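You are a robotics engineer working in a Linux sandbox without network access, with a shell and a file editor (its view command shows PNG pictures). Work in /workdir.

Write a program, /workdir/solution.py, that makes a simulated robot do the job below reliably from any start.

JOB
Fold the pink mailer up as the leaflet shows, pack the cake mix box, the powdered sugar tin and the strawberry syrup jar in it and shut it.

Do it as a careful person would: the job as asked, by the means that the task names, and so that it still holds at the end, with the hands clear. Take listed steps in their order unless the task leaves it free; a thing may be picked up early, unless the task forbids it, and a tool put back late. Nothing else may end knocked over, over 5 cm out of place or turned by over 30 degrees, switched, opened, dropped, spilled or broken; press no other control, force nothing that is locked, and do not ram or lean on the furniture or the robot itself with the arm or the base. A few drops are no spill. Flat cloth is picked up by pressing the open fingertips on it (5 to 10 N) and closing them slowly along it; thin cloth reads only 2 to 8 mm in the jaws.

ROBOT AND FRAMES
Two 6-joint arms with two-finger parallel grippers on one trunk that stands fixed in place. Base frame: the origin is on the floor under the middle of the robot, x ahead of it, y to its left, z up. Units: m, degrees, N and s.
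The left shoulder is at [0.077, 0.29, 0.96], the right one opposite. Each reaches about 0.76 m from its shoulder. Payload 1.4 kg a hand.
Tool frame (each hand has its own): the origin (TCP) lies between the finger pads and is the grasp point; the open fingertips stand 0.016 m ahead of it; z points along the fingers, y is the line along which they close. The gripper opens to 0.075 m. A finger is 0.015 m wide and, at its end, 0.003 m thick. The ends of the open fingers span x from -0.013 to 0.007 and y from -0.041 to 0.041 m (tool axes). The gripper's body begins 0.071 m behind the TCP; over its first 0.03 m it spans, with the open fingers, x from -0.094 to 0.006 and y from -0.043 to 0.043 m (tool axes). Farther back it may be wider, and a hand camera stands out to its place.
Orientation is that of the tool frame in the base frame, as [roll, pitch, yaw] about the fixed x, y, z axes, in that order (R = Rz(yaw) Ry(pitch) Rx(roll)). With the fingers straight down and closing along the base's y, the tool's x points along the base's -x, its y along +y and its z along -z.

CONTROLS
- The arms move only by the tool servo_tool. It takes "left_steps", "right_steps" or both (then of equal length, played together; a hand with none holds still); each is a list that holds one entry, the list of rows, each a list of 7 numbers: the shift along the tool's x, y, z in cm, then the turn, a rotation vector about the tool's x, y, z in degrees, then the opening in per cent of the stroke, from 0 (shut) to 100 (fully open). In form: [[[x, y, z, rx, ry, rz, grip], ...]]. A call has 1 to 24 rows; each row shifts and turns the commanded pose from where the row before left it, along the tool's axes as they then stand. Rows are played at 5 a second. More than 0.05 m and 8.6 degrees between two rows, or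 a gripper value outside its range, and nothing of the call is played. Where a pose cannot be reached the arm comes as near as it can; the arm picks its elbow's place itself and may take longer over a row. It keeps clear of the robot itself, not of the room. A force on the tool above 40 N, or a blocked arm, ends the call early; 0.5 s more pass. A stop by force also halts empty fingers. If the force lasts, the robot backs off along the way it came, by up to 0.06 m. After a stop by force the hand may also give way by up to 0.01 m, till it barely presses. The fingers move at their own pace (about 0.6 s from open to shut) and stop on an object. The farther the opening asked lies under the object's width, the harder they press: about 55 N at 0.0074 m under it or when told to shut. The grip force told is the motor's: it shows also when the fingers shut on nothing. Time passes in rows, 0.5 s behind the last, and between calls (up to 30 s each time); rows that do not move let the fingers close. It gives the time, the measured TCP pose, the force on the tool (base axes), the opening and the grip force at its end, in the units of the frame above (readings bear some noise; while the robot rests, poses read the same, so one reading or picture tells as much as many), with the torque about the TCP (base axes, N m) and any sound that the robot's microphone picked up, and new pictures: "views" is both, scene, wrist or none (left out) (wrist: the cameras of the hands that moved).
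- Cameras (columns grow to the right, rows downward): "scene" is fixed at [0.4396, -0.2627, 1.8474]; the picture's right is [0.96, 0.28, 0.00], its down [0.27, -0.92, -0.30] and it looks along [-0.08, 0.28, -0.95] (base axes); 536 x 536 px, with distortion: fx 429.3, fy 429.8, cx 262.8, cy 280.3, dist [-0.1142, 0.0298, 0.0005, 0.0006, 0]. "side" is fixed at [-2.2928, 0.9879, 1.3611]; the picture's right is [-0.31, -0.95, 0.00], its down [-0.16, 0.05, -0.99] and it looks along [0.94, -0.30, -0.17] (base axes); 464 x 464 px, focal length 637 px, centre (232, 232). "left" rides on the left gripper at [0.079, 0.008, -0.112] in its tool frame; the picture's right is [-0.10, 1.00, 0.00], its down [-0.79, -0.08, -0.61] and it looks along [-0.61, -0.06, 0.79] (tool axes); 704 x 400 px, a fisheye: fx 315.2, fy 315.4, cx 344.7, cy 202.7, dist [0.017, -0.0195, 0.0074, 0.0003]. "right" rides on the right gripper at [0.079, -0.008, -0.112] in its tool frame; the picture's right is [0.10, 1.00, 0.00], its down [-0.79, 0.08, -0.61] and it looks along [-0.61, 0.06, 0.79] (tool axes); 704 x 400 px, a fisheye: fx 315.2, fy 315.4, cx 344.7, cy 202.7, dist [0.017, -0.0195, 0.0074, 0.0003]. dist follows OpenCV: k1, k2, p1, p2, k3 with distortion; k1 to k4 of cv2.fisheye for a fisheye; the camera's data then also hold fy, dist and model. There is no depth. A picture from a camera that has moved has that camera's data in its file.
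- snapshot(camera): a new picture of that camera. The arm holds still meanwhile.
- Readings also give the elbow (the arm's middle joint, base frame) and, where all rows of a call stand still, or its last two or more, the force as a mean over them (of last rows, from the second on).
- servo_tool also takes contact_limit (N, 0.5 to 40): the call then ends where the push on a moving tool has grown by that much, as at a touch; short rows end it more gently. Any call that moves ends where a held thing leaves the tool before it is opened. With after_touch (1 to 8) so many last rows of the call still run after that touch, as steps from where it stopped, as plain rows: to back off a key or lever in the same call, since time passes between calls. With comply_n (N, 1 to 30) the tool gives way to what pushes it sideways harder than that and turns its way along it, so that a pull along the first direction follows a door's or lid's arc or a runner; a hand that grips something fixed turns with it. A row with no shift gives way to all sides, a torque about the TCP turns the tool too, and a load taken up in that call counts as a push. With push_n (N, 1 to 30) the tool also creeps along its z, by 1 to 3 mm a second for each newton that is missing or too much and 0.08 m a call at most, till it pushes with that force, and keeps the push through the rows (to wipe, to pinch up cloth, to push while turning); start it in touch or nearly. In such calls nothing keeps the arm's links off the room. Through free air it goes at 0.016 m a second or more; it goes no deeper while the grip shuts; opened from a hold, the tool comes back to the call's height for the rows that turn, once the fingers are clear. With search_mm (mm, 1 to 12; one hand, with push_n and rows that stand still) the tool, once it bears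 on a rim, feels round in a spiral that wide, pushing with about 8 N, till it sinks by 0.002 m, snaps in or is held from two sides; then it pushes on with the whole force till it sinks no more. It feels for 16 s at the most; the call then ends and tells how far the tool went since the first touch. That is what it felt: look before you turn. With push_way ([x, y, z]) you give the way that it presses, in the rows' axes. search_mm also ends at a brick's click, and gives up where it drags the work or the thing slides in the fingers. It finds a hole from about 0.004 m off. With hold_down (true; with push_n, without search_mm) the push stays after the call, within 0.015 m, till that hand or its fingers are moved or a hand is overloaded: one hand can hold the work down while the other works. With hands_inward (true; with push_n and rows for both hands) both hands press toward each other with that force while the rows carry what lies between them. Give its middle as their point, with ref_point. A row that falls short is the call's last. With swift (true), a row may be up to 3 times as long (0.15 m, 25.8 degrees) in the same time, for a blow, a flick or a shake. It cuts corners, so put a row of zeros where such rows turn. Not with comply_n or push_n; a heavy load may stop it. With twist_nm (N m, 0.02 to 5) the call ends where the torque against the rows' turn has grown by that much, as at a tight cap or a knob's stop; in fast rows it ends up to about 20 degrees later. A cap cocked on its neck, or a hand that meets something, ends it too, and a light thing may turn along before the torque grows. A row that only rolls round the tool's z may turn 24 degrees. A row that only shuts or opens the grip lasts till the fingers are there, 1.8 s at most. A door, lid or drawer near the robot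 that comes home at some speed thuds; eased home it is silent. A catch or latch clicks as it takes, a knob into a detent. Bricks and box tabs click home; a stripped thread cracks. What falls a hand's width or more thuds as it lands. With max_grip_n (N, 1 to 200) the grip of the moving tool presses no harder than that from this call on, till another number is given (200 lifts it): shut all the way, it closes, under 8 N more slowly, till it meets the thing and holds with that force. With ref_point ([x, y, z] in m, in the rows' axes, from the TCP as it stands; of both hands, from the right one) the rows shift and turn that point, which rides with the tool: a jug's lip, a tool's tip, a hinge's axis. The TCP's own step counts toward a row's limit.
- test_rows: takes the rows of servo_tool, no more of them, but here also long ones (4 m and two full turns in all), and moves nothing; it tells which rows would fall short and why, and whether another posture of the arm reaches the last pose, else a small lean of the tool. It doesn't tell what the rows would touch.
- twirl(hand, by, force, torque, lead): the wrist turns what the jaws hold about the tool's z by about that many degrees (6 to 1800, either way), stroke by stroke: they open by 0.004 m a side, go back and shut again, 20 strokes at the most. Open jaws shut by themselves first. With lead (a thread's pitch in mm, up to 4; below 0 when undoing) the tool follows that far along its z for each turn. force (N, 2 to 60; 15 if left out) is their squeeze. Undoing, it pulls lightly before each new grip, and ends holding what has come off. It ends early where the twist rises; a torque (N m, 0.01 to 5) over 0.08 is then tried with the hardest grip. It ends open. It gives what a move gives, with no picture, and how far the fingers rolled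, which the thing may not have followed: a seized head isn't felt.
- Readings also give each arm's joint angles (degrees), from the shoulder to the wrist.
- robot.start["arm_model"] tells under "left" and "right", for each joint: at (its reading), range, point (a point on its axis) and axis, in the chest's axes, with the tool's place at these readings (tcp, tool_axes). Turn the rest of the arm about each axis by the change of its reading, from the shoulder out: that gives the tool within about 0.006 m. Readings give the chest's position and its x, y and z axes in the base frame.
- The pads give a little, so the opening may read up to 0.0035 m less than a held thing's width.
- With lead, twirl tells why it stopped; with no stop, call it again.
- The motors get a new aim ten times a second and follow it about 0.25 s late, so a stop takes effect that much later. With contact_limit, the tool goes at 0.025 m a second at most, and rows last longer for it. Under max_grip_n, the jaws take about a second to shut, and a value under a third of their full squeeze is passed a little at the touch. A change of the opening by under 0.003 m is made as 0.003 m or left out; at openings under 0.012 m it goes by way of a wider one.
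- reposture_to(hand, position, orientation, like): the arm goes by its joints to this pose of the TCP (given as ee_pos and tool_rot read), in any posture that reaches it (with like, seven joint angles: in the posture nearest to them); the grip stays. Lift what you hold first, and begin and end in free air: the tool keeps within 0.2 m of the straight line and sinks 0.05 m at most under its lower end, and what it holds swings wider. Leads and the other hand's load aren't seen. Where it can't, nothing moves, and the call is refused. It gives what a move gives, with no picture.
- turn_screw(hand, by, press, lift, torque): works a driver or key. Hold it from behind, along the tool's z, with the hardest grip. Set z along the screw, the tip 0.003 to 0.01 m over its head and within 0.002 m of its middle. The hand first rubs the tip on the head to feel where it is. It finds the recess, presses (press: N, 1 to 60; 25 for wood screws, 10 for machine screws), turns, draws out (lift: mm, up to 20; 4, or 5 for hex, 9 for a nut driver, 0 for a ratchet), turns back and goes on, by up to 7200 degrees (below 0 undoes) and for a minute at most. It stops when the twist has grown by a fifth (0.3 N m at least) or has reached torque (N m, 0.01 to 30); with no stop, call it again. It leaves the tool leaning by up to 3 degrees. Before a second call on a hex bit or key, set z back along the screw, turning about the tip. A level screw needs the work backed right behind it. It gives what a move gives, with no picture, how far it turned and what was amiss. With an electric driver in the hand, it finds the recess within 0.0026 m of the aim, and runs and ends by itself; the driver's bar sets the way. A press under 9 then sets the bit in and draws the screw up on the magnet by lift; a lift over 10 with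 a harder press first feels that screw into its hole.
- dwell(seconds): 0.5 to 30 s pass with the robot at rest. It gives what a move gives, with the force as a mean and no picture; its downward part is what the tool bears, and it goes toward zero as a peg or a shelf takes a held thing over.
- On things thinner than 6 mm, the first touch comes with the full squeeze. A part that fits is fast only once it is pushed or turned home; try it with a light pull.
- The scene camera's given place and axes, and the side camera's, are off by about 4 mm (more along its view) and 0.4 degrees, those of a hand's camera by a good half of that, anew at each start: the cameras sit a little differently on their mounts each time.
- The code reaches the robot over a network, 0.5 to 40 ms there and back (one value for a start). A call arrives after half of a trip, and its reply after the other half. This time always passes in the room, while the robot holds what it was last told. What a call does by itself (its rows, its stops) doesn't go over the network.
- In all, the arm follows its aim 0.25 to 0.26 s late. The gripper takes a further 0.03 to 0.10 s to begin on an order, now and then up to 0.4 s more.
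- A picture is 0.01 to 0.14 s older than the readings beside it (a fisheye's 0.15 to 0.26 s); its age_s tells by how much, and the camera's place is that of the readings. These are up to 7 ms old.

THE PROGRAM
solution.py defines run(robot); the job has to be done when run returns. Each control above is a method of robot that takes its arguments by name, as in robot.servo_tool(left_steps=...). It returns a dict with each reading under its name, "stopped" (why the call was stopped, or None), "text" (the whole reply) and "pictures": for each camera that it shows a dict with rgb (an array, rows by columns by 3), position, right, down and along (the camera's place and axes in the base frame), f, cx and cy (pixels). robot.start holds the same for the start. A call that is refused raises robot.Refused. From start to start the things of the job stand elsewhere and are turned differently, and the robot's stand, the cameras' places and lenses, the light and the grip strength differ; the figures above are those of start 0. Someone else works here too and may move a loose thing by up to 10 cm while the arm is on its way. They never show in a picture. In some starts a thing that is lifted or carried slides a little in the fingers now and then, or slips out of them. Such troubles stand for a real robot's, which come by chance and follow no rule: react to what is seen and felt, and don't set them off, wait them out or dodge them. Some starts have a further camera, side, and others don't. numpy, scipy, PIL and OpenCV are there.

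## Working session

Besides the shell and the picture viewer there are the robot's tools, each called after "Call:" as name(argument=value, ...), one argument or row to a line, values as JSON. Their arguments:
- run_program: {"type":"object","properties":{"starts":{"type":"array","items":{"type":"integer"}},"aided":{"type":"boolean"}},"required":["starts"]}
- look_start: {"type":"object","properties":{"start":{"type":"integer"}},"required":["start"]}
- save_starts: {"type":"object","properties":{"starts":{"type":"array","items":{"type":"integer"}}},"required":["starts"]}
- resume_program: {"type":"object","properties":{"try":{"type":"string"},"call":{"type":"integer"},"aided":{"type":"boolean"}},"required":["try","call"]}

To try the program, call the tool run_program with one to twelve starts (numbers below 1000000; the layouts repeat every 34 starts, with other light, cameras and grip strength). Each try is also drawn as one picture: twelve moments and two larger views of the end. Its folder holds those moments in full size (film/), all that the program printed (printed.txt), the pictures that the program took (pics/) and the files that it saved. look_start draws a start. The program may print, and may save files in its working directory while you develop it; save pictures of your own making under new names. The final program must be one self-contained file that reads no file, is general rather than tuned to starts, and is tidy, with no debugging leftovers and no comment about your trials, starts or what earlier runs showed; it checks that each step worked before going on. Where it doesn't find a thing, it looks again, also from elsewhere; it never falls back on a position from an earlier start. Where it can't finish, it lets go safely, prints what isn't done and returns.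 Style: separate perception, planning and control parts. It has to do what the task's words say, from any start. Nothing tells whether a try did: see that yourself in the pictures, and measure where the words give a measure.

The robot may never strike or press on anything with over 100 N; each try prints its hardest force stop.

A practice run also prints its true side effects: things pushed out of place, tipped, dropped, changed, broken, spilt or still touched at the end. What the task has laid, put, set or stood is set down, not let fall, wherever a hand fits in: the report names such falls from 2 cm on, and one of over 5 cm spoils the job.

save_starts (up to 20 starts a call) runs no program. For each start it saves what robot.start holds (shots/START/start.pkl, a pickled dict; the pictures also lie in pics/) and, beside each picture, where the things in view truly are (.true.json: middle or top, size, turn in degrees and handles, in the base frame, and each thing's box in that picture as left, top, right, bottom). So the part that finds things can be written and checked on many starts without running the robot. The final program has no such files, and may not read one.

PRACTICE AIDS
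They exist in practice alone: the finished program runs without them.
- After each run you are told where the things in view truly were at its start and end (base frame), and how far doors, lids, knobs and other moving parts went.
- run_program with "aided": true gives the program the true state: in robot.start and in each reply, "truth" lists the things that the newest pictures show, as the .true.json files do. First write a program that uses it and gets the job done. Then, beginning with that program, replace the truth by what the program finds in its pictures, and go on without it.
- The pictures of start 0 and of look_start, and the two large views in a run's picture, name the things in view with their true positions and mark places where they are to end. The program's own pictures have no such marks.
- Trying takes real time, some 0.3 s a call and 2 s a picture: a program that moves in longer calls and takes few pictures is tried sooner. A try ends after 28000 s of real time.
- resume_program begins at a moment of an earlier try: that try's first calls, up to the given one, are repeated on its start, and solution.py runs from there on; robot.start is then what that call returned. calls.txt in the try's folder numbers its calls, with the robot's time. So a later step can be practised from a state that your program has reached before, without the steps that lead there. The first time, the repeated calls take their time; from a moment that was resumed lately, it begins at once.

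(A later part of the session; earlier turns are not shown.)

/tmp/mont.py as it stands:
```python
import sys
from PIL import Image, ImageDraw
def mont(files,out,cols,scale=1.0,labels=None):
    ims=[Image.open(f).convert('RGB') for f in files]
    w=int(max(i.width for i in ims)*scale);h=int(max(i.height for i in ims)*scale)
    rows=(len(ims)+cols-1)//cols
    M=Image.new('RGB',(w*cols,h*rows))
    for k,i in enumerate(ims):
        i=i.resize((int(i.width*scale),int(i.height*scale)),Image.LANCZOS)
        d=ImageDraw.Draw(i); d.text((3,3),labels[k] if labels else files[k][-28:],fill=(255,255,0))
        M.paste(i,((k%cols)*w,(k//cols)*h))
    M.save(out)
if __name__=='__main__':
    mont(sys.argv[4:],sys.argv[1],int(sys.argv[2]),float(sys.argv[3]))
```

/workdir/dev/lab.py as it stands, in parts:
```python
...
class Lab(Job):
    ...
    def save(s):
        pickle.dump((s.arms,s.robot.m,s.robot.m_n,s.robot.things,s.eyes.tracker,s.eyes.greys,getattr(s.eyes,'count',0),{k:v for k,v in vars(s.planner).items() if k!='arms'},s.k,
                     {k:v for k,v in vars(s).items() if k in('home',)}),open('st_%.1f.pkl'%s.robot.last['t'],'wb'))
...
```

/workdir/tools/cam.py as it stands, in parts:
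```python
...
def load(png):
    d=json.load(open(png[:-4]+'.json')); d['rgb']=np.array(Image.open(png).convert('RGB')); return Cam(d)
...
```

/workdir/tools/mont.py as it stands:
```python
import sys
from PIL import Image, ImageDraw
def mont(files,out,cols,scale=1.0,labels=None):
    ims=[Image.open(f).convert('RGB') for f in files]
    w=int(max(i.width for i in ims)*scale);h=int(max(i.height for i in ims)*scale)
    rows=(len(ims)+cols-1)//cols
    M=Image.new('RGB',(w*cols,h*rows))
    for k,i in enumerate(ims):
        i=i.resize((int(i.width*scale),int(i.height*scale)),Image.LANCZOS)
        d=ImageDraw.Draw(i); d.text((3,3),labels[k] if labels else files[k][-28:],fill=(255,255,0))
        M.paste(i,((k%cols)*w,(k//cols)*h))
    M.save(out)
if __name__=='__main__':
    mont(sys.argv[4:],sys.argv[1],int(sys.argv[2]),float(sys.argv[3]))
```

```bash
cd /workdir; for d in runs/088_* runs/086_*; do echo "## $(basename $d)"; sed -n '/^== 8 /,/^== 9 /p' $d/log.txt | grep -E "crank|gripped|stop |held|Stopped|carry|drag" | cut -c1-170; done
```

```text
## 088_start189
  stand crank (350,145,-90) 0.10 
 -397  carryL 1.00 (0,-70,45) cam180 lean(0,-4)
  stand crank (350,145,-90) 0.10 
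 -422  carryL 1.00 (0,-70,45) cam180 lean(0,-5)
 -447  crankL 0.34 (-105,103,44) cam-90 lean(0,15)
     gripped  L e(0,-2,-1) F(0,3,1) w2 | l.baea=90
     cranked  L e(-8,6,-5) F(0,-2,5) w2 | M(416,159,-92) ba=60 l.baea=70
     stop  L e(-4,-5,-10) F(0,0,13) w3 | M(411,160,-91) ba=92
     held  L e(-4,-5,-10) F(-2,-1,16) w2 | 
471 s: done with raising the back wall, carry, carry, crank
## 088_start191
 -391  crankL 0.46 (-106,103,44) cam-90 lean(0,12)
     gripped  L e(0,1,-2) F(0,-4,1) w2 | 
     cranked  L e(-6,4,-1) F(0,-2,6) w2 | M(406,116,-90) ba=58 l.baea=69
     stop  L e(-3,-12,-7) F(0,0,14) w3 | M(401,117,-89) ba=92
     held  L e(-3,-12,-7) F(-1,-2,15) w2 | 
431 s: done with raising the back wall, crank
## 088_start192
 -409  crankL 0.23 (-107,103,44) cam-90 lean(0,6)
     gripped  L e(1,1,1) F(0,-3,0) w2 | l.baea=90
     cranked  L e(-4,4,0) F(-1,-2,6) w2 | M(411,130,-101) ba=52 l.baea=69
     stop  L e(1,16,18) F(-1,-1,15) w7 | M(407,130,-100) ba=60
     held  L e(7,15,19) F(0,-1,14) w2 | M(379,171,-124) ba=63 l.baea=91
Stopped: stopped in row 17 (left hand): the force on the tool passed its limit at 51 N (the readings are from after the stop); the commanded pose is now the measured one.
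## 088_start197
## 088_start210
 -440  crankL 0.49 (-107,102,44) cam-90 lean(0,18)
     gripped  L e(1,1,1) F(-1,-2,1) w2 | l.baea=89
     cranked  L e(-1,6,4) F(-1,-2,7) w2 | M(376,217,-99) ba=54 l.baea=74
     stop  L e(-2,-14,-9) F(-1,2,6) w3 | ba=92 l.frea=99 l.baea=77
     held  L e(-2,-14,-9) F(-1,1,6) w2 | 
499 s: done with raising the back wall, crank
## 088_start211
  stand crank (400,170,-75) 0.10 
 -364  carryL 1.00 (0,-69,45) cam180 lean(0,-4)
 -383  crankL 0.20 (-106,102,44) cam-90 lean(0,15)
     gripped  L e(0,1,1) F(0,-5,1) w2 | l.baea=90
     cranked  L e(0,2,1) F(0,-3,8) w2 | M(404,182,-75) ba=58 l.baea=67
     stop  L e(-1,-18,-12) F(0,1,12) w3 | M(399,180,-74) ba=92
     held  L e(-2,-18,-12) F(-1,0,12) w2 | 
416 s: done with raising the back wall, carry, crank
## 088_start213
 -393  crankL 0.41 (-106,102,45) cam-90 lean(0,12)
     gripped  L e(0,-2,2) F(0,1,0) w2 | l.baea=89
     cranked  L e(-5,8,3) F(2,-1,6) w2 | M(382,224,-96) ba=50 l.baea=73
     stop  L e(-2,-13,-11) F(1,2,5) w3 | ba=92 l.frea=94 l.baea=76
     held  L e(-2,-13,-11) F(-1,0,6) w2 | 
452 s: done with raising the back wall, crank
## 088_start217
 -413  crankL 0.06 (-106,102,44) cam-90 lean(0,24)
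     gripped  L e(1,7,1) F(0,3,0) w2 | 
     cranked  L e(-4,12,7) F(0,-1,4) w2 | M(373,188,-86) ba=65 l.baea=71
     stop  L e(1,14,18) F(-4,-4,20) w5 | ba=70 l.baea=74
     held  L e(6,14,18) F(-2,-1,17) w2 | M(359,199,-97) l.baea=83
Stopped: the back wall does not stand. Not done: raising the back wall, rolling a side in, packing the goods, folding a wing, shutting the lid, putting the board back
## 088_start218
 -390  crankL 0.41 (-105,102,44) cam-90 lean(0,12)
     gripped  L e(-1,0,-2) F(0,4,0) w2 | 
     cranked  L e(-6,3,-3) F(-1,-2,6) w2 | M(400,157,-90) ba=60 l.baea=69
     stop  L e(-2,-14,-8) F(0,1,12) w3 | M(391,156,-90) ba=92
     held  L e(-2,-14,-8) F(0,1,12) w2 | 
418 s: done with raising the back wall, crank
## 088_start227
 -427  crankL 0.43 (-106,103,44) cam-90 lean(0,12)
     gripped  L e(-1,0,0) F(0,-3,1) w2 | 
     cranked  L e(-4,4,-2) F(1,-1,4) w2 | M(407,116,-87) ba=60 l.baea=68
     stop  L e(-3,-10,-6) F(-1,0,14) w3 | M(403,116,-86) ba=92
     held  L e(-3,-9,-6) F(-1,-1,15) w2 | 
453 s: done with raising the back wall, crank
## 088_start228
 -369  crankL 0.40 (-107,103,44) cam-90 lean(0,18)
     gripped  L e(-1,1,1) F(1,-2,0) w2 | l.baea=89
     cranked  L e(-4,7,3) F(1,-2,6) w2 | M(389,102,-93) ba=56 l.baea=71
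     stop  L e(-2,-8,-6) F(0,-1,14) w3 | ba=92
     held  L e(-2,-8,-6) F(-1,-1,14) w2 | 
414 s: done with raising the back wall, crank
## 088_start229
 -504  crankL 0.20 (-106,102,44) cam-90 lean(0,9)
     gripped  L e(0,0,0) F(-1,1,0) w2 | l.baea=90
     cranked  L e(-7,6,0) F(-1,-1,5) w2 | M(388,156,-91) ba=54 l.baea=70
     stop  L e(-2,-10,-7) F(-1,3,10) w3 | M(383,156,-91) ba=92
     held  L e(-2,-10,-7) F(0,1,10) w2 | 
524 s: done with raising the back wall, crank
## 086_start137
 -380  crankL 0.47 (-107,102,44) cam-90 lean(0,15)
     gripped  L e(0,-2,1) F(-1,3,0) w2 | l.baea=89
     cranked  L e(-8,4,-1) F(0,-1,4) w2 | M(398,157,-100) ba=61 l.baea=70
     stop  L e(-3,-7,-7) F(-1,2,8) w3 | ba=92
## 086_start138
 -362  crankL 0.26 (-106,102,45) cam-90 lean(0,18)
     gripped  L e(1,0,-2) F(0,1,0) w2 | 
     cranked  L e(-5,4,-3) F(-1,-2,5) w2 | M(422,139,-69) ba=65 l.baea=70
     stop  L e(-8,-11,-8) F(-1,0,12) w3 | M(420,141,-67) ba=92 l.baea=68
## 086_start139
 -556  crankL 0.43 (-105,103,44) cam-90 lean(0,21)
     gripped  L e(-1,2,0) F(-2,-5,3) w2 | 
     cranked  L e(-4,4,0) F(-1,-4,8) w2 | M(388,63,-94) ba=63 l.baea=70
     stop  L e(-3,-8,-5) F(0,1,10) w3 | ba=92
## 086_start140
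 -421  crankL 0.44 (-106,102,44) cam-90 lean(0,15)
     gripped  L e(0,0,-1) F(-1,-2,2) w2 | l.baea=90
     cranked  L e(-6,5,0) F(0,-2,5) w2 | M(389,215,-97) ba=57 l.baea=72
     stop  L e(-3,-10,-9) F(-1,2,7) w3 | ba=92 l.baea=74
## 086_start141
 -477  crankL 0.49 (-106,102,45) cam-90 lean(0,18)
     gripped  L e(1,0,-1) F(-1,1,1) w2 | l.baea=90
     cranked  L e(-3,7,1) F(0,-1,6) w2 | M(374,226,-93) ba=60 l.baea=73
     stop  L e(-1,-10,-7) F(-1,1,10) w3 | ba=92 l.baea=74
## 086_start142
 -467  crankL 0.46 (-106,103,44) cam-90 lean(0,21)
     gripped  L e(-1,-1,-2) F(-1,0,0) w2 | l.baea=90
     cranked  L e(-5,4,-4) F(0,-1,3) w2 | M(394,215,-95) ba=63 l.baea=72
     stop  L e(-2,-10,-9) F(0,2,10) w3 | M(389,215,-94) ba=92
## 086_start143
  stand crank (384,170,-75) 0.10 
 -397  carryL 1.00 (0,-69,45) cam180 lean(0,-4)
 -420  crankL 0.22 (-107,103,44) cam-90 lean(0,15)
     gripped  L e(0,1,1) F(1,-2,1) w2 | l.baea=89
     cranked  L e(-6,3,2) F(0,-1,5) w2 | M(404,192,-75) ba=56 l.baea=69
     stop  L e(-3,-11,-6) F(-1,0,12) w3 | ba=92
## 086_start144
  stand crank (335,95,-90) 0.10 
 -382  carryL 1.00 (0,-69,45) cam180 lean(0,-4)
 -405  crankL 0.45 (-105,103,44) cam-90 lean(0,18)
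     gripped  L e(-1,-2,3) F(1,3,-1) w2 | 
     cranked  L e(-7,-2,-1) F(1,0,3) w2 | M(392,101,-92) ba=63 l.baea=70
     stop  L e(-4,-22,-9) F(0,-1,11) w3 | M(381,102,-90) ba=92
## 086_start146
 -364  crankL 0.34 (-106,102,45) cam-90 lean(0,15)
     gripped  L e(-1,0,-1) F(0,2,1) w2 | 
     cranked  L e(-5,4,0) F(0,-1,6) w2 | M(419,139,-80) ba=58 l.baea=68
     stop  L e(-2,-5,-5) F(0,0,12) w3 | ba=92
## 086_start147
  stand crank (384,195,-75) 0.10 
 -362  carryL 1.00 (0,-70,45) cam180 lean(0,-4)
 -381  crankL 0.33 (-106,103,44) cam-90 lean(0,15)
     gripped  L e(0,2,0) F(1,4,1) w2 | l.baea=90
     cranked  L e(-4,2,1) F(1,-1,4) w2 | M(409,205,-76) ba=61 l.baea=68
     stop  L e(-1,-10,-6) F(0,3,7) w3 | M(404,205,-75) ba=92
## 086_start149
 -503  crankL 0.46 (-106,102,45) cam-90 lean(0,18)
     gripped  L e(-1,-1,-1) F(0,-3,1) w2 | 
     cranked  L e(-5,5,1) F(0,-1,5) w2 | M(398,201,-82) ba=63 l.baea=70
     stop  L e(-2,-13,-7) F(-2,2,13) w3 | M(391,199,-82) ba=92
## 086_start150
 -389  crankL 0.33 (-107,103,44) cam-90 lean(0,9)
     gripped  L e(-1,0,1) F(0,1,0) w2 | l.baea=89
     cranked  L e(-3,7,2) F(1,-1,5) w2 | M(392,129,-82) ba=51 l.baea=70
     stop  L e(-4,-20,-13) F(-1,-1,12) w3 | M(385,128,-81) ba=92
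```

```bash
cd /workdir; for s in 192 217; do sed -n '/^== 8 /,$p' runs/088_start$s/log.txt | cut -c1-200; ls runs/088_start$s/pics | grep png | sort -n | tail -12 | tr '\n' ' '; done; ls runs/088_start191/pics | grep png | sort -n | awk -F_ '$1>390 && $1<440' | tr '\n' ' '
```

```text
== 8 raise_back[] t=406 call 409 cpu 50
 -409  crankL 0.23 (-107,103,44) cam-90 lean(0,6)
     gripped  L e(1,1,1) F(0,-3,0) w2 | l.baea=90
     cranked  L e(-4,4,0) F(-1,-2,6) w2 | M(411,130,-101) ba=52 l.baea=69
     stop  L e(1,16,18) F(-1,-1,15) w7 | M(407,130,-100) ba=60
     held  L e(7,15,19) F(0,-1,14) w2 | M(379,171,-124) ba=63 l.baea=91
   063  c(-33,40,-24) r.ou+5 l.baea-22 | ba=58 l.baea=89
!! 440.5 row 17 (left hand): the force on the tool passed its limit at 51 N (the readings are from after the stop)
Stopped: stopped in row 17 (left hand): the force on the tool passed its limit at 51 N (the readings are from after the stop); the commanded pose is now the measured one. Not done: raising the back wa
REALIGN left True (np.float64(7.9264712869317995), np.float64(2.808137675187179))
END t=448 M(384,169,-120.7) r.frea=91 fr=91 r.in=18 r.baea=88 ba=22 l.frea=93 l.baea=87 l.in=18
415_left.png 416_right.png 422_left.png 423_right.png 434_scene.png 445_left.png 446_right.png 449_left.png 461_scene.png 476_scene.png 479_scene.png 484_right.png == 8 raise_back[] t=426 call 413 cpu 61
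 -413  crankL 0.06 (-106,102,44) cam-90 lean(0,24)
     gripped  L e(1,7,1) F(0,3,0) w2 | 
     cranked  L e(-4,12,7) F(0,-1,4) w2 | M(373,188,-86) ba=65 l.baea=71
     stop  L e(1,14,18) F(-4,-4,20) w5 | ba=70 l.baea=74
     held  L e(6,14,18) F(-2,-1,17) w2 | M(359,199,-97) l.baea=83
   072  c(-37,8,-16) d(-1,-10,-1) ba+3 l.baea-15 | M(352,197,-98) ba=65
   073  d(2,-4,-1) l.baea-13 | ba=80
   074  l.baea-11 | fr=88 ba=79
Stopped: the back wall does not stand. Not done: raising the back wall, rolling a side in, packing the goods, folding a wing, shutting the lid, putting the board back
END t=474 M(345,196,-96.0) ba=30 fr=85 r.baea=91 r.frea=91 l.baea=84 l.frea=90 r.in=19 l.in=20
426_left.png 427_right.png 439_scene.png 450_left.png 451_right.png 454_left.png 468_scene.png 483_scene.png 486_scene.png 491_right.png 496_right.png 501_right.png 398_left.png 399_right.png 404_left.png 405_right.png 417_scene.png 428_left.png 429_right.png 433_left.png 
```

```bash
cd /workdir; cat > tools/crop.py <<'E'
import sys,json,numpy as np,cv2
from PIL import Image, ImageDraw
# crop.py OUT COLS x,y,z HALF files : crops of scene pictures round a point
out,cols,p,half=sys.argv[1],int(sys.argv[2]),np.array(eval(sys.argv[3]))/1000,int(sys.argv[4]); ims=[]
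import glob,os
for f in sys.argv[5:]:
    im=Image.open(f).convert('RGB')
    j=f[:-4]+'.json'
    if not os.path.exists(j): j=glob.glob(os.path.dirname(f)+'/*_scene.json')[0]
    c=json.load(open(j)); d=p-c['position']; z=d@c['along']; u=c['cx']+c['f']*(d@c['right'])/z; v=c['cy']+c['f']*(d@c['down'])/z
    h=half/1000*c['f']/z
    im=im.crop((int(u-h),int(v-h),int(u+h),int(v+h))).resize((400,400),Image.LANCZOS); ImageDraw.Draw(im).text((3,3),f[-32:],fill=(255,255,0)); ims.append(im)
M=Image.new('RGB',(400*cols,400*((len(ims)+cols-1)//cols)))
for k,i in enumerate(ims): M.paste(i,(k%cols*400,k//cols*400))
M.save(out)
E
ls runs/088_start192/pics | grep -c json; P=runs/088_start192/pics; Q=runs/088_start217/pics; python3 tools/mont.py v/m1.png 2 1.0 $P/449_left.png $P/484_right.png $Q/454_left.png $Q/491_right.png; python3 tools/crop.py v/m2.png 3 400,200,800 250 $P/461_scene.png $P/476_scene.png $P/479_scene.png $Q/468_scene.png $Q/483_scene.png $Q/486_scene.png
```

```text
74
```

View /workdir/v/m1.png

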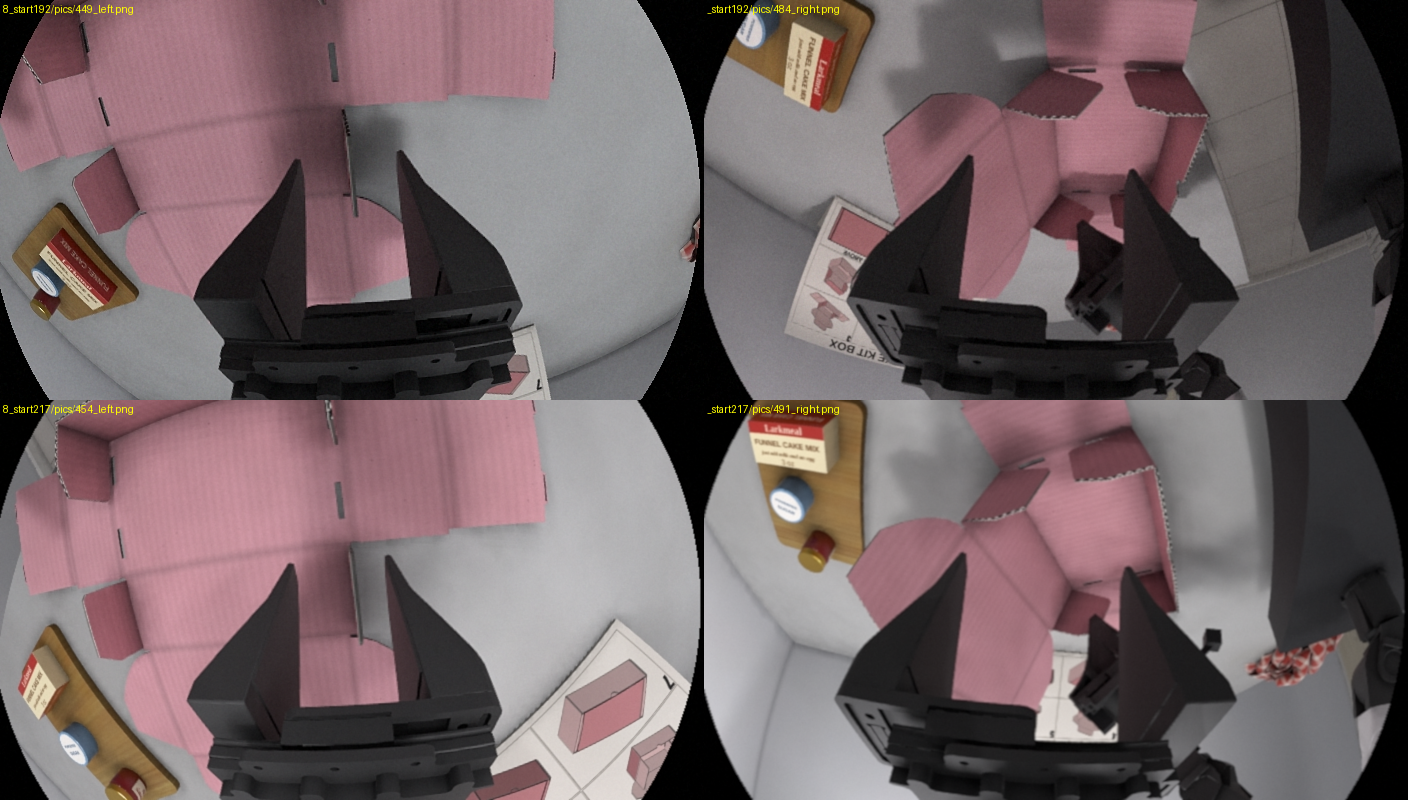

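View /workdir/v/m2.png

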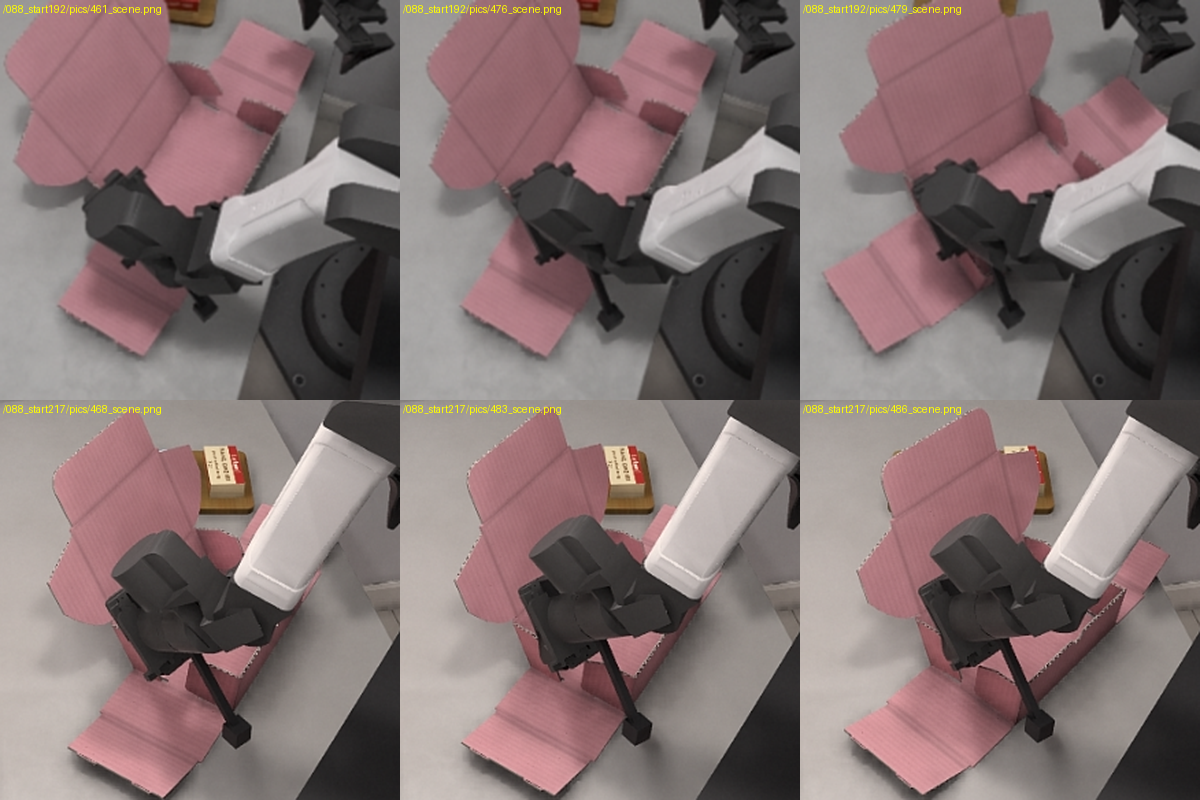

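```bash
cd /workdir; for s in 218 191 228; do echo "## $s"; sed -n '/^== 16 /,$p' runs/088_start$s/log.txt | cut -c1-170; done
```

```text
## 218
== 16 close[] t=813 call 908 cpu 95
 -908  <laR 0.40 (35,76,249) cam-2 lean(42,2)
   105  105r:98/147 li+4 l.wi-3 | 
     gripped  R e(0,3,0) F(1,-1,2) w2 | fl=2
     twist  R e(0,0,-3) F(0,0,4) w2 | fl=81
     come  L e(-2,-6,-1) F(-2,-2,-2) w70 R e(0,-1,-3) F(1,-1,4) w2 | li=0
     over  L e(0,0,1) F(0,3,1) w70 R e(0,-1,-3) F(0,0,4) w2 | 
     both  L e(-1,1,9) F(-1,2,7) w70 R e(0,-1,-2) F(0,-1,0) w2 | 
     open  L e(-1,-3,7) F(0,0,4) w70 R e(0,-1,0) F(0,0,1) w30 | fl=83
     alone  L e(-1,-3,6) F(-1,1,3) w70 R e(-2,1,-1) F(-1,1,-1) w30 | 
     parked  L e(-1,-3,6) F(0,-1,4) w70 | li=2
     tuck  L e(0,-2,-8) F(0,-1,4) w67 | li=5 fl=123
     tuck  L e(0,2,-9) F(0,2,0) w36 | li=3 fl=140
     tuck  L e(-2,0,-3) F(1,3,1) w35 | M(354,99,-89) ba=91 li=24
     tuck  L e(-2,0,2) F(0,2,2) w36 | li=38
     tuck  L e(-2,-3,-2) F(1,0,4) w38 | li=54 fl=136
     tuck  L e(-2,-3,-2) F(1,-2,4) w42 | li=64 fl=128
     tuck  L e(-2,-1,0) F(0,1,1) w46 | fl=118
     tuck  L e(-2,0,-1) F(-1,-1,2) w50 | li=68 fl=104
     tuck  L e(-1,4,6) F(-1,-1,6) w56 | li=72
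     tuck  L e(-1,8,21) F(-1,-2,13) w56 | ba=89 li=74 fl=101
878 s: shut broke off: the lid does not go down
   106  c(-13,3,0) fl+4 | li=45 fl=82
 -991  <laL -0.00 (-15,14,220) cam180 lean(-26,0)
     tuck  L e(-5,8,-12) F(0,-1,0) w68 | 
     tuck  L e(-6,7,-5) F(1,2,0) w35 | 
     tuck  L e(-4,-3,-5) F(0,1,1) w35 | li=56
     tuck  L e(-3,-3,-4) F(0,0,3) w35 | li=70
     tuck  L e(-3,-2,-2) F(0,1,2) w38 | ba=91 li=80 fl=78
     tuck  L e(-3,5,7) F(0,-1,6) w43 | fr=91 li=85 fl=66
     tuck  L e(-1,5,4) F(0,1,1) w46 | M(351,100,-88)
     tuck  L e(-4,-5,-6) F(-1,0,1) w49 | li=76 fl=73
     tuck  L e(-4,-1,-4) F(-2,0,1) w56 | li=82
     tuck  L e(-5,1,4) F(0,-2,12) w59 | li=86 fl=58
     tuck  L e(-6,0,3) F(0,-3,18) w60 | fl=52
   109  109l:117/155 ba-3 li+35 fl+13 | li=55 fl=69
927 s: done with shutting the lid, shut, shut
== 17 put_board_back[] t=927 call 1035 cpu 120
 -1035  shoveR board 0.91 (224,244,13) cam22 lean(6,-21) || (215,285,58) cam22 lean(6,-21)
   find board 111r 0.64 (583,-124,-2,0) d(-13,-10)
     slid  R e(-8,0,-13) F(-5,0,15) w0 | 
   find board 112r 0.80 (626,-113,-1,0) d(-9,-10)
947 s: done with putting the board back, shove
END t=950 M(350,100,-87.8) fr=91 r.frea=90 r.ou=90 r.in=100 l.frea=90 r.ri=80 ba=91 l.ou=90 r.baea=90 l.ri=94 l.baea=90 l.in=86 l.wi=91 r.wi=90 li=55 fl=69
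## 191
== 16 close[] t=792 call 838 cpu 114
 -838  <laR 0.77 (50,75,249) cam-3 lean(50,2)
   102  li+3 l.wi-4 | 
     gripped  R e(0,0,0) F(0,2,0) w2 | li=0
     twist  R e(1,-1,-4) F(0,-1,5) w2 | fl=82
     come  L e(0,-2,0) F(-1,-2,-2) w71 R e(1,-2,-4) F(0,-1,5) w2 | 
     over  L e(-1,0,0) F(0,2,1) w71 R e(1,-2,-4) F(0,0,4) w2 | M(391,122,-86)
     both  L e(-3,2,5) F(0,2,9) w71 R e(1,-2,-3) F(-1,0,-1) w2 | 
     open  L e(-3,-1,2) F(0,1,4) w71 R e(1,-2,-3) F(-1,0,0) w30 | li=2 fl=84
     alone  L e(-3,-1,2) F(-1,1,4) w71 R e(2,-1,-5) F(0,1,0) w30 | 
     parked  L e(-3,-2,1) F(0,1,4) w71 | 
     tuck  L e(-3,-2,-4) F(1,-1,5) w68 | li=5 fl=119
     tuck  L e(-3,2,-5) F(0,1,0) w33 | li=2 fl=139
     tuck  L e(-1,1,0) F(1,2,1) w35 | M(387,120,-87) ba=91 li=25 fl=136
     tuck  L e(-1,0,2) F(0,1,2) w35 | li=40
     tuck  L e(-2,-4,-4) F(-1,-1,3) w38 | li=56 fl=128
     tuck  L e(-1,-4,-4) F(-1,0,2) w42 | li=66 fl=120
     tuck  L e(-2,-3,-3) F(0,1,0) w45 | fl=106
     tuck  L e(-1,2,1) F(-1,-1,2) w49 | 
     tuck  L e(-2,2,-1) F(-1,-1,2) w55 | li=76 fl=100
     tuck  L e(-1,0,-2) F(1,3,2) w58 | li=86 fl=93
     tuck  L e(-7,-10,-9) F(0,1,4) w58 | li=91 fl=89
   103  c(-8,0,0) fl-7 l.wi-4 | 
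858 s: done with shutting the lid, shut
== 17 put_board_back[] t=858 call 912 cpu 121
858 s: done with putting the board back
END t=862 M(385,122,-86.6) l.frea=90 fr=89 l.ou=90 l.ri=93 l.in=86 l.baea=90 ba=91 r.frea=90 r.ou=90 r.ri=80 r.baea=90 l.wi=94 li=91 fl=89 r.in=99 r.wi=89
## 228
== 16 close[] t=807 call 832 cpu 137
  stand box (380,95,-88) 0.28 
 -832  carryL 0.80 (0,-66,52) cam180 lean(0,0)
   102  li-3 | li=-1
   103  li-3 | M(386,95,-88)
 -857  <laR 0.00 (50,76,249) cam-3 lean(42,2)
   105  li-3 l.wi-7 | 
     gripped  R e(0,2,0) F(-1,2,0) w2 | 
     twist  R e(0,-5,-3) F(-1,1,4) w2 | li=5 fl=80
     come  L e(2,0,-1) F(-1,-2,-1) w71 R e(0,-5,-3) F(0,0,5) w2 | 
     over  L e(0,0,0) F(-1,0,1) w71 R e(0,-6,-3) F(-1,0,5) w2 | 
     both  L e(-3,3,6) F(-1,1,9) w71 R e(1,-5,-2) F(1,0,1) w2 | 
     open  L e(-2,1,4) F(-1,0,4) w71 R e(1,-5,-1) F(1,0,1) w30 | 
     alone  L e(-3,1,4) F(0,0,5) w71 R e(2,-3,-17) F(-1,1,-1) w30 | 
     parked  L e(-2,0,3) F(0,0,4) w71 | fl=82
     tuck  L e(-2,3,-6) F(2,0,4) w68 | li=8 fl=120
     tuck  L e(-2,7,-2) F(0,2,2) w35 | li=5 fl=135
     tuck  L e(-2,5,2) F(0,3,2) w35 | M(382,96,-87) ba=91 li=30
     tuck  L e(-2,0,0) F(-1,-1,4) w35 | li=47 fl=131
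     tuck  L e(-1,-4,-7) F(0,-1,3) w37 | li=64 fl=126
     tuck  L e(-1,-2,-5) F(0,1,3) w44 | li=72 fl=115
     tuck  L e(-3,0,-3) F(0,1,0) w47 | fl=103
     tuck  L e(-2,2,-2) F(0,0,1) w50 | li=74
     tuck  L e(-2,3,-2) F(-1,0,1) w58 | li=82 fl=96
     tuck  L e(-4,0,-1) F(0,-2,9) w61 | li=91 fl=88
     tuck  L e(-3,-2,-2) F(0,-1,15) w61 | 
   106  li-7 r.wi-3 l.wi-8 | 
905 s: done with shutting the lid, carry, shut
== 17 put_board_back[] t=905 call 933 cpu 159
 -933  shoveR board 0.91 (319,231,13) cam11 lean(2,-22) || (319,285,58) cam11 lean(2,-22)
   find board 108r 0.63 (613,-217,-16,0) d(-12,-6)
     slid  R e(0,2,-11) F(-5,1,15) w0 | 
   find board 109r 0.82 (670,-217,-17,0) d(-14,-7)
925 s: done with putting the board back, shove
END t=928 M(383,97,-87.5) ba=91 fr=89 l.ou=90 r.frea=90 l.baea=90 r.ou=90 r.baea=90 l.ri=93 l.frea=90 li=91 r.in=88 l.wi=89 l.in=86 fl=88 r.ri=92 r.wi=89
```

```bash
cd /workdir; for s in 229; do echo "## $s"; sed -n '/^== 16 /,$p' runs/088_start$s/log.txt | cut -c1-170 | head -60; done
```

```text
## 229
== 16 close[] t=933 call 1015 cpu 129
 -1015  <laR 0.19 (35,72,249) cam-2 lean(42,1)
   123  123r:132/167 ba+4 li-5 l.wi+9 | li=-2
     gripped  R e(1,1,-1) F(0,3,1) w2 | 
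     twist  R e(3,-2,-3) F(-2,0,4) w2 | ba=90 li=6 fl=80
     come  L e(2,2,0) F(-1,-2,-2) w71 R e(3,-2,-3) F(-1,0,4) w2 | 
     over  L e(-1,2,0) F(0,1,2) w71 R e(3,-2,-3) F(-1,1,5) w2 | 
     both  L e(-3,4,7) F(0,2,8) w71 R e(3,-3,-3) F(-1,1,1) w2 | 
     open  L e(-3,1,4) F(1,0,4) w71 R e(3,-3,-3) F(0,1,1) w30 | li=8 fl=82
     alone  L e(-3,1,4) F(0,1,4) w71 R e(7,-4,-38) F(-1,1,2) w30 | 
     parked  L e(-2,0,1) F(0,2,1) w0 | fl=48
     tuck  L e(-12,13,-10) F(0,0,3) w69 | M(385,-28,-103) li=-0
     tuck  L e(-7,8,-6) F(1,3,1) w35 | M(381,-40,-105) li=5 fl=52 l.wi=84
     tuck  L e(-8,2,-1) F(0,3,1) w35 | M(355,-66,-97) li=12 fl=62
     tuck  L e(-8,0,-1) F(-2,1,2) w35 | M(349,-78,-95) li=19 fl=79
     tuck  L e(-6,-2,-4) F(-1,0,4) w38 | M(350,-87,-94) li=30 fl=87 l.wi=87
     tuck  L e(-6,-3,-5) F(-2,-1,4) w45 | li=37 fl=90
     tuck  L e(-6,-5,-6) F(0,-2,1) w48 | li=33
     tuck  L e(-4,-5,-3) F(-2,-2,3) w51 | M(363,-95,-99) fl=87
     tuck  L e(-6,-7,-4) F(-2,-3,3) w59 | M(373,-99,-102) li=37 fl=90
     tuck  L e(-7,-10,-7) F(-1,-1,4) w59 | li=46 fl=88
     tuck  L e(-19,-32,-31) F(-1,-1,3) w59 | li=58 fl=80 l.wi=89
   124  c(5,-86,-37) fl+3 l.wi+10 | M(387,-52,-127) li=30 fl=52
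  stand box (380,95,-88) -0.07 
 -10951032 s: carry broke off: the hands do not reach there
   126  fl+3 l.wi+10 | 
  stand box (380,95,-88) -0.07 
 -11051065 s: carry broke off: the hands do not reach there
   128  fl+4 l.wi+10 | 
 -1109  <laL -0.22 (-65,-48,188) cam130 lean(-68,-57)
     gripped  L e(-1,-1,-1) F(0,0,1) w2 | 
     twist  L e(-3,-2,-2) F(0,-1,3) w2 | ba=87 li=13 fl=75
     come  R e(0,2,-2) F(1,-1,-1) w72 L e(-3,-2,-2) F(0,-1,4) w2 | 
     over  R e(0,1,1) F(0,-1,-2) w72 L e(-3,-3,-2) F(0,-2,3) w2 | 
     both  R e(7,2,1) F(-1,1,7) w72 L e(-3,-3,-3) F(0,-2,0) w2 | M(396,-58,-127) li=15 fl=71
     open  R e(10,3,-4) F(-1,0,1) w72 L e(-4,-3,1) F(0,0,1) w30 | ba=89 li=24 fl=54
     alone  R e(10,3,-4) F(0,0,1) w72 L e(-8,2,1) F(0,2,-2) w30 | 
     parked  R e(10,2,-5) F(-1,0,0) w72 | 
     tuck  R e(12,-5,-12) F(0,-2,3) w69 | M(414,-72,-123) li=42 fl=64
     tuck  R e(9,1,-9) F(-2,1,2) w35 | M(434,-80,-120) li=45 fl=59
     tuck  R e(3,-2,-5) F(1,0,2) w35 | li=53 fl=57
     tuck  R e(5,-4,-9) F(1,1,0) w38 | li=59 fl=61
     tuck  R e(5,-4,-10) F(2,0,0) w38 | li=61 fl=63
     tuck  R e(6,-3,-10) F(3,1,2) w42 | li=65
     tuck  R e(3,-3,-10) F(-2,0,1) w48 | 
     tuck  R e(4,-2,-8) F(0,-1,-1) w52 | 
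     tuck  R e(5,-3,-6) F(0,-1,2) w58 | li=69 fl=65
     tuck  R e(6,-6,-9) F(0,0,2) w58 | li=74
     tuck  R e(17,-16,-34) F(0,0,2) w58 | 
   131  c(49,-44,13) ba+3 li-27 fl+62 | M(435,-96,-114) li=36 fl=53
  stand box (380,95,-88) -0.62 
 -1189  carryL -0.32 (-65,-65,52) cam-0 lean(0,2)
   133 FAILED 133l:0/83 d(-9,10,6) ba+3 li-26 fl+32 | M(447,-103,-120) fl=83
   134  135r:121/163 c(11,-7,-6) d(2,3,0) ba+3 li-29 fl+62 | li=38 fl=53
  carryL -0.32 (-65,-65,52) cam-0 lean(0,2)
   136 FAILED 136l:0/80 d(-16,11,6) ba+3 li-32 fl+36 | M(465,-112,-126) li=41 fl=79
1184 s: carry broke off: the jaws missed the wall
   137  138r:114/165 c(33,-19,-8) d(3,3,0) ba+5 li-29 fl+64 | M(479,-122,-128) li=39 fl=53
  stand box (380,95,-88) -0.62 
 -12271194 s: carry broke off: the hands do not reach there
```

```bash
cd /workdir; sed -n 292,426p src/f1_steps.py; sed -n '/^def packing_move/,$p' src/g_stands.py
```

```text
PLACES = {'tin': ((32, 28), (38, 42)), 'cake': ((-32, 4), (26, 32)), 'jar': ((37, -28), (21, 26))}
WEIGHT = {'cake': 1.9, 'tin': 0.8, 'jar': 1.0}       # N


SHY = 16        # a light touch on the open lid would tip the box over


def grasp_of(good, lean, tilt=0, skew=0):
    """Open jaws round a good that stands at the origin, across its width."""
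    F = frame(rz(skew) @ ry(tilt), (0, 0, good.size[2] - np.interp(lean, [45, 60], [17, 13])))
    return way(F, (0, 1.5 + lean / 7, 0), -90, (0, -lean), min(OPEN, good.size[0] + 22), touch=(good.name, 'board'), room=6)


def set_at(grasp, pose, **changes):
    return replace(grasp, pose=pose @ grasp.pose, **changes)


def take_ways(grasp, source):
    down = set_at(grasp, source, shy=SHY)
    return [down.moved(down.pose, z=-15).moved(source, z=50), down]


def pack_ways(mailer, good, lean, spin, skew):
    """Take a good from where it stands, and set it in its place in the box."""
    grasp, target = grasp_of(good, lean), mailer.pose @ frame(rz(skew), (*PLACES[good.name][0], CARD))
    put = set_at(grasp, target, width=good.size[0] + 7, room=1, touch=tuple(PLACES))
    return take_ways(grasp, good.pose @ frame(rz(spin))) + [put.moved(target, y=-20, z=100), put.moved(target, y=-3, z=45), put]


def pack_plan(planner, good):
    leans, spins, skews = PLACES[good.name][1], range(0, 360, 20 if good.round else 180), (0, 15, -15) if good.round else (0,)
    across = {hand: max(-side * good.pose[1, 3], 0) / 1000 for hand, side in zip(HANDS, SIDES)}
    return planner.best([Option(0.004 * abs(skew) + 0.02 * abs(lean - leans[0]) + across[hand], hand, pack_ways, good, lean, spin, skew)
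                         for hand, lean, spin, skew in product(HANDS, leans, spins, skews)])


def free_spots(planner, good, hand, far):
    """Poses on the table or the board, about `far` from the arm's foot, where a good may stand for a while."""
    board = planner.block('board')
    spots = np.array(list(product(range(280, 700, 20), range(-560, 560, 20), [TABLE])), float)
    radial = np.degrees(np.arctan2(*(spots - MOUNT[hand]).T[1::-1]))
    rim = np.vstack([good.outline, (good.outline + np.roll(good.outline, 1, 0)) / 2])
    poses, worth = [], []
    for spin in (0,) if good.round else (0, 30, -30, 60, -60):
        turns = np.array([rz(a - 90 + spin) for a in radial])
        feet = spots[:, None] + (turns[:, :, :2] @ rim.T).transpose(0, 2, 1)
        on_board = -outside(apply(inverse(board.pose), spots), board.edges) - 35
        room = np.minimum(outside(apply(inverse(board.pose), feet), board.edges).min(1) - 12, -outside(spots, planner.table) - 25)
        room = np.minimum(np.maximum(room, on_board), outside(apply(inverse(planner.mailer.pose), feet), EDGES[0]).min(1) - 50)
        for b in planner.blocks:
            if b is not good and b is not board:
                room = np.minimum(room, outside(apply(inverse(b.pose), feet), b.edges).min(1) - 15)
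        for k in np.flatnonzero(room > 0):
            poses.append(frame(turns[k], spots[k] + (0, 0, board.size[2] * (on_board[k] > 0))))
            worth.append(min(room[k], 25) - 0.15 * abs(np.linalg.norm(spots[k, :2] - MOUNT[hand][:2]) - far) - 0.2 * abs(spin))
    chosen = []
    for k in np.argsort(worth)[::-1]:
        if len(chosen) < 10 and all(max(np.divide(apart(poses[k], c), (45, 20))) > 1 for c in chosen):
            chosen.append(poses[k])
    return chosen


def fetch_ways(_, good, grasp, spin, target=None):
    """Take a good and, if there is a target, set it down there."""
    ways = take_ways(grasp, good.pose @ frame(rz(spin)))
    if target is not None:
        over, put = take_ways(replace(grasp, width=min(OPEN, good.size[0] + 14)), target)
        ways += [over, put.moved(target, z=25), put]
    return ways


def take_plan(planner, good, hand):
    """Takes a good in whatever grasp reaches it."""
    slants = [(0, 0)] if good.round else list(product((0, 8, -8, 15, -15), (0, 10, -10, 18, -18)))
    grasps = [(0.003 * lean + 0.025 * np.hypot(*slant), grasp_of(good, lean, *slant)) for lean, slant in product((0, 15, 30, 42, 50, 55), slants)]
    spins = range(0, 360, 10 if good.round else 180)
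    return planner.best([Option(cost, hand, fetch_ways, good, grasp, spin) for (cost, grasp), spin in product(grasps, spins)])


def take_value(planner, moved, good):
    """How well a good could be taken if things stood elsewhere; `moved` gives their motions by name."""
    supposed = planner.supposing(floor=0, blocks=[b.at(moved.get(b.name, np.eye(4)) @ b.pose) for b in planner.blocks])
    return max(take_plan(supposed, supposed.block(good.name), hand).value for hand in HANDS)


def fetch_plan(planner, good):
    """Takes a far good and sets it down where it can be taken anew."""
    for plan in sorted((take_plan(planner, good, hand) for hand in HANDS), key=lambda p: -p.value):
        for take in plan.options:
            lean = np.degrees(np.arccos(-take.args[1].pose[2, 2]))
            for spot in free_spots(planner, good, take.hand, np.interp(lean, [30, 55], [440, 560])):
                puts = planner.best([Option(take.cost, take.hand, fetch_ways, *take.args, spot @ frame(rz(spin)))
                                     for spin in range(0, 360, 20 if good.round else 180)], floor=min(plan.value, 0.6 - take.cost) - 0.01)
                if puts.options and pack_plan(planner.supposing(floor=0.4), good.at(spot)).options:
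                    return puts
    return Plan(planner.floor)


def nudge_ways(_, place, camera, lean, good):
    """Shut fingertips push one end of the cake box aside, so that it turns."""
    start = way(good.pose, (*place, 13), camera, lean, touch=('board',), room=5, shy=SHY)
    end = replace(start.moved(good.pose, x=-np.sign(place[0]) * 48, y=-np.sign(place[1]) * 6), touch=('board', good.name))
    return [start.moved(good.pose, z=50), start, end.pressing(good.pose, (-np.sign(place[0]), 0, 0))]


def nudge_plan(planner, good):
    """Turns a cake box that lies across the arms' way toward one of them."""
    plans, now = [Plan(planner.floor)], take_value(planner, {}, good)
    others = [b for b in planner.blocks if b.name in PLACES and b is not good]
    for face, end in product(SIDES, SIDES):
        motion = good.pose @ about(rz(face * end * 27), (0, -end * 25, 0)) @ inverse(good.pose)
        foot = apply(motion @ good.pose, np.c_[np.vstack([good.outline, good.outline * (1, 0)]), np.zeros(8)])
        gain = take_value(planner, {good.name: motion}, good) - now
        if gain > 0.15 and all(outside(apply(inverse(b.pose), foot), b.edges).min() > 0 for b in others):
            plan = planner.supposing(floor=0.3).best([o for hand in HANDS for o in hold_options(
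                good.pose, hand, [(face * 43, end * 42)], nudge_ways, good, tilts=(22, 40, 50))])
            plans += [Plan(min(plan.value, now + gain), plan.options)] * bool(plan.options)
    return max(plans, key=lambda p: p.value)


def shove_ways(_, place, camera, lean, board, by):
    """Shut fingertips press on the board and take it along."""
    down = replace(press_way(board.pose @ shift(z=board.size[2]), place, camera, lean, ('board',)), shy=SHY)
    along = [replace(down.moved(np.eye(4), *by * t), touch=('board', 'palm', *PLACES)) for t in (0.5, 1)]
    return [down.moved(board.pose, z=45), down] + along + [along[-1].moved(board.pose, z=45)]


def shove_plan(planner, by):
    """Shifts the board by a vector. The nearer the fingers are to the line along which its middle goes, the less it turns."""
    board = planner.block('board')
    x, y, _ = unit(by) @ board.pose[:3, :3]
    places = sorted(product((-110, -80, -45, 0, 45, 80, 110), (-62, 0, 62)), key=lambda p: abs(p[0] * y - p[1] * x) - 0.2 * (p[0] * x + p[1] * y))
    places = [p for p in places if outside(apply(board.pose, (*p, 0)) + by, planner.table) < 15]
    return planner.best([o for hand in HANDS for o in hold_options(board.pose, hand, places, shove_ways, board, by, tilts=(22, 40, 52), step=0.025)])

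def packing_move(planner, good):
    """What to do next to get a good into the box: 'carry' or 'turn' it by a plan, or 'shift' the board by a vector."""
    direct = pack_plan(planner, good)
    if direct.value > 0.3:
        return 'carry', direct
    fetch = fetch_plan(planner, good)
    if fetch.value > 0.45:
        return 'carry', fetch
    turn_plan = Plan(0) if good.round else nudge_plan(planner, good)
    if turn_plan.options:
        return 'turn', turn_plan
    plan = max(direct, fetch, key=lambda p: p.value)
    by = nearing_shift(planner, good, max(plan.value, 0) + 0.1)
    return ('carry', plan) if by is None else ('shift', by)


def next_stop(planner, target):
    """Where to slide the mailer next on its way to the target pose, keeping off the other things."""
    start, end = place_of(planner.mailer.pose), place_of(target)
    detours = np.random.default_rng(0).normal(0, 1, (120, 3)) * np.outer(np.linspace(0, 1, 120), (70, 70, 18))
    wanted = min(*margins(planner, [start, end]), 12)

    def cost(detour):
        via = (start + end) / 2 + detour
        tight = wanted - margins(planner, np.vstack([np.linspace(start, via, 6), np.linspace(via, end, 6)])).min()
        return max(tight - 2, 0) + 0.05 * np.linalg.norm(detour * (1, 1, 3))

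    detour = min(detours, key=cost)
    leg = (start + end) / 2 + detour - start if detour.any() else end - start
    return poses_of([start + leg / np.ceil(max(np.linalg.norm(leg[:2]) / 170, abs(leg[2]) / 36, 1e-3))], TABLE)[0]
```

```bash
cd /workdir; for s in 218 189; do echo "## $s"; sed -n '/^== 13 /,/^== 14 /p' runs/088_start$s/log.txt | cut -c1-170 | head -50; done
```

```text
## 218
== 13 pack[] t=639 call 718 cpu 75
   find cake 084r 0.79 (715,-107,2,12) d(-8,-8)
 -722  nudgeR cake 0.38 (161,304,25) cam-135 lean(14,-48) || (165,353,25) cam-135 lean(14,-48)
   find cake 085r 0.76 (724,-105,2,8) d(1,-6)
   find cake 086r 0.73 (745,-108,-19,8) d(-2,-5)
   find cake 086r 0.73 (738,-110,-19,12) d(-9,-7)
 -734  shoveR board 0.95 (260,190,12) cam24 lean(0,0) || (281,134,57) cam24 lean(0,0)
   find board 087r 0.58 (636,-108,-1,0) d(-3,-9)
     slid  R e(5,2,-9) F(3,2,15) w0 | 
   find board 088r 0.72 (596,-120,-1,0) d(0,-6)
   find cake 088r 0.65 (700,-122,-21,12) d(-4,-3)
   find cake 089r 0.79 (696,-125,-19,12) d(-8,-6)
 -756  fetchR cake 0.51 (211,334,26) cam-18 lean(46,-31) || (229,261,26) cam-43 lean(28,-48)
   find cake 090r 0.87 (702,-126,-19,8) d(-2,-7)
     taken  R e(-4,-3,-4) F(2,0,0) w55 | 
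     put  R e(-1,4,5) F(1,-1,0) w54 | 
   find cake 092r 0.83 (617,-135,-50,12) d(-7,-5)
 -797  packR cake 0.93 (231,250,23) cam-51 lean(16,-20) || (-32,9,14) cam-90 lean(0,-26)
   find cake 093r 0.93 (622,-135,-50,9) d(-2,-5)
     taken  R e(-1,1,-3) F(0,0,0) w52 | 
     put  R e(-1,2,2) F(0,-1,-1) w52 | 
   find cake 096r 1.48 (373,128,-90,3) d(0,0)
747 s: done with packing the goods, nudge, shove, transfer, transfer
== 14 fold[('wing', 1)] t=747 call 850 cpu 82
## 189
== 13 pack[] t=784 call 879 cpu 85
   find jar 096r 0.87 (706,-53,76,12) d(-19,-10)
 -883  fetchR jar 0.83 (156,331,41) cam-85 lean(5,-55) || (132,179,29) cam-24 lean(50,-22)
   find jar 097r 0.65 (713,-47,76,7) d(-12,-4)
     taken  R e(3,-6,4) F(0,2,1) w44 | 
   098  r.wi-3 | 
     put  R e(1,-1,-2) F(1,0,0) w44 | 
   find jar 099r 0.85 (555,-37,137,0) d(-15,-5)
 -932  packR jar 0.92 (133,174,26) cam-44 lean(15,-15) || (36,-24,29) cam-75 lean(5,-20)
   find jar 100r 0.88 (563,-33,137,-4) d(-7,-1)
     taken  R e(-1,1,1) F(-1,-4,0) w44 | 
   101  r.wi-3 | 
     put  R e(0,-1,6) F(1,-1,6) w44 | 
   find jar 103r 0.30 (355,62,107,3) d(0,2)
   find jar 104l 0.24 (355,62,107,3) d(0,2)
   find jar 105l 0.25 (355,62,107,3) d(0,2)
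   find jar 106l 0.29 (355,62,107,3) d(0,2)
   find jar 107l 0.34 (355,62,107,3) d(0,2)
Stopped: the jar is not to be seen. Not done: packing the goods, folding a wing, shutting the lid, putting the board back
END t=877 M(390,101,-88.7) ba=89 fr=89 l.ou=90 l.baea=90 r.ou=90 l.ri=94 l.frea=90 r.baea=90 r.frea=90 r.ri=92 l.in=86 r.in=87
```

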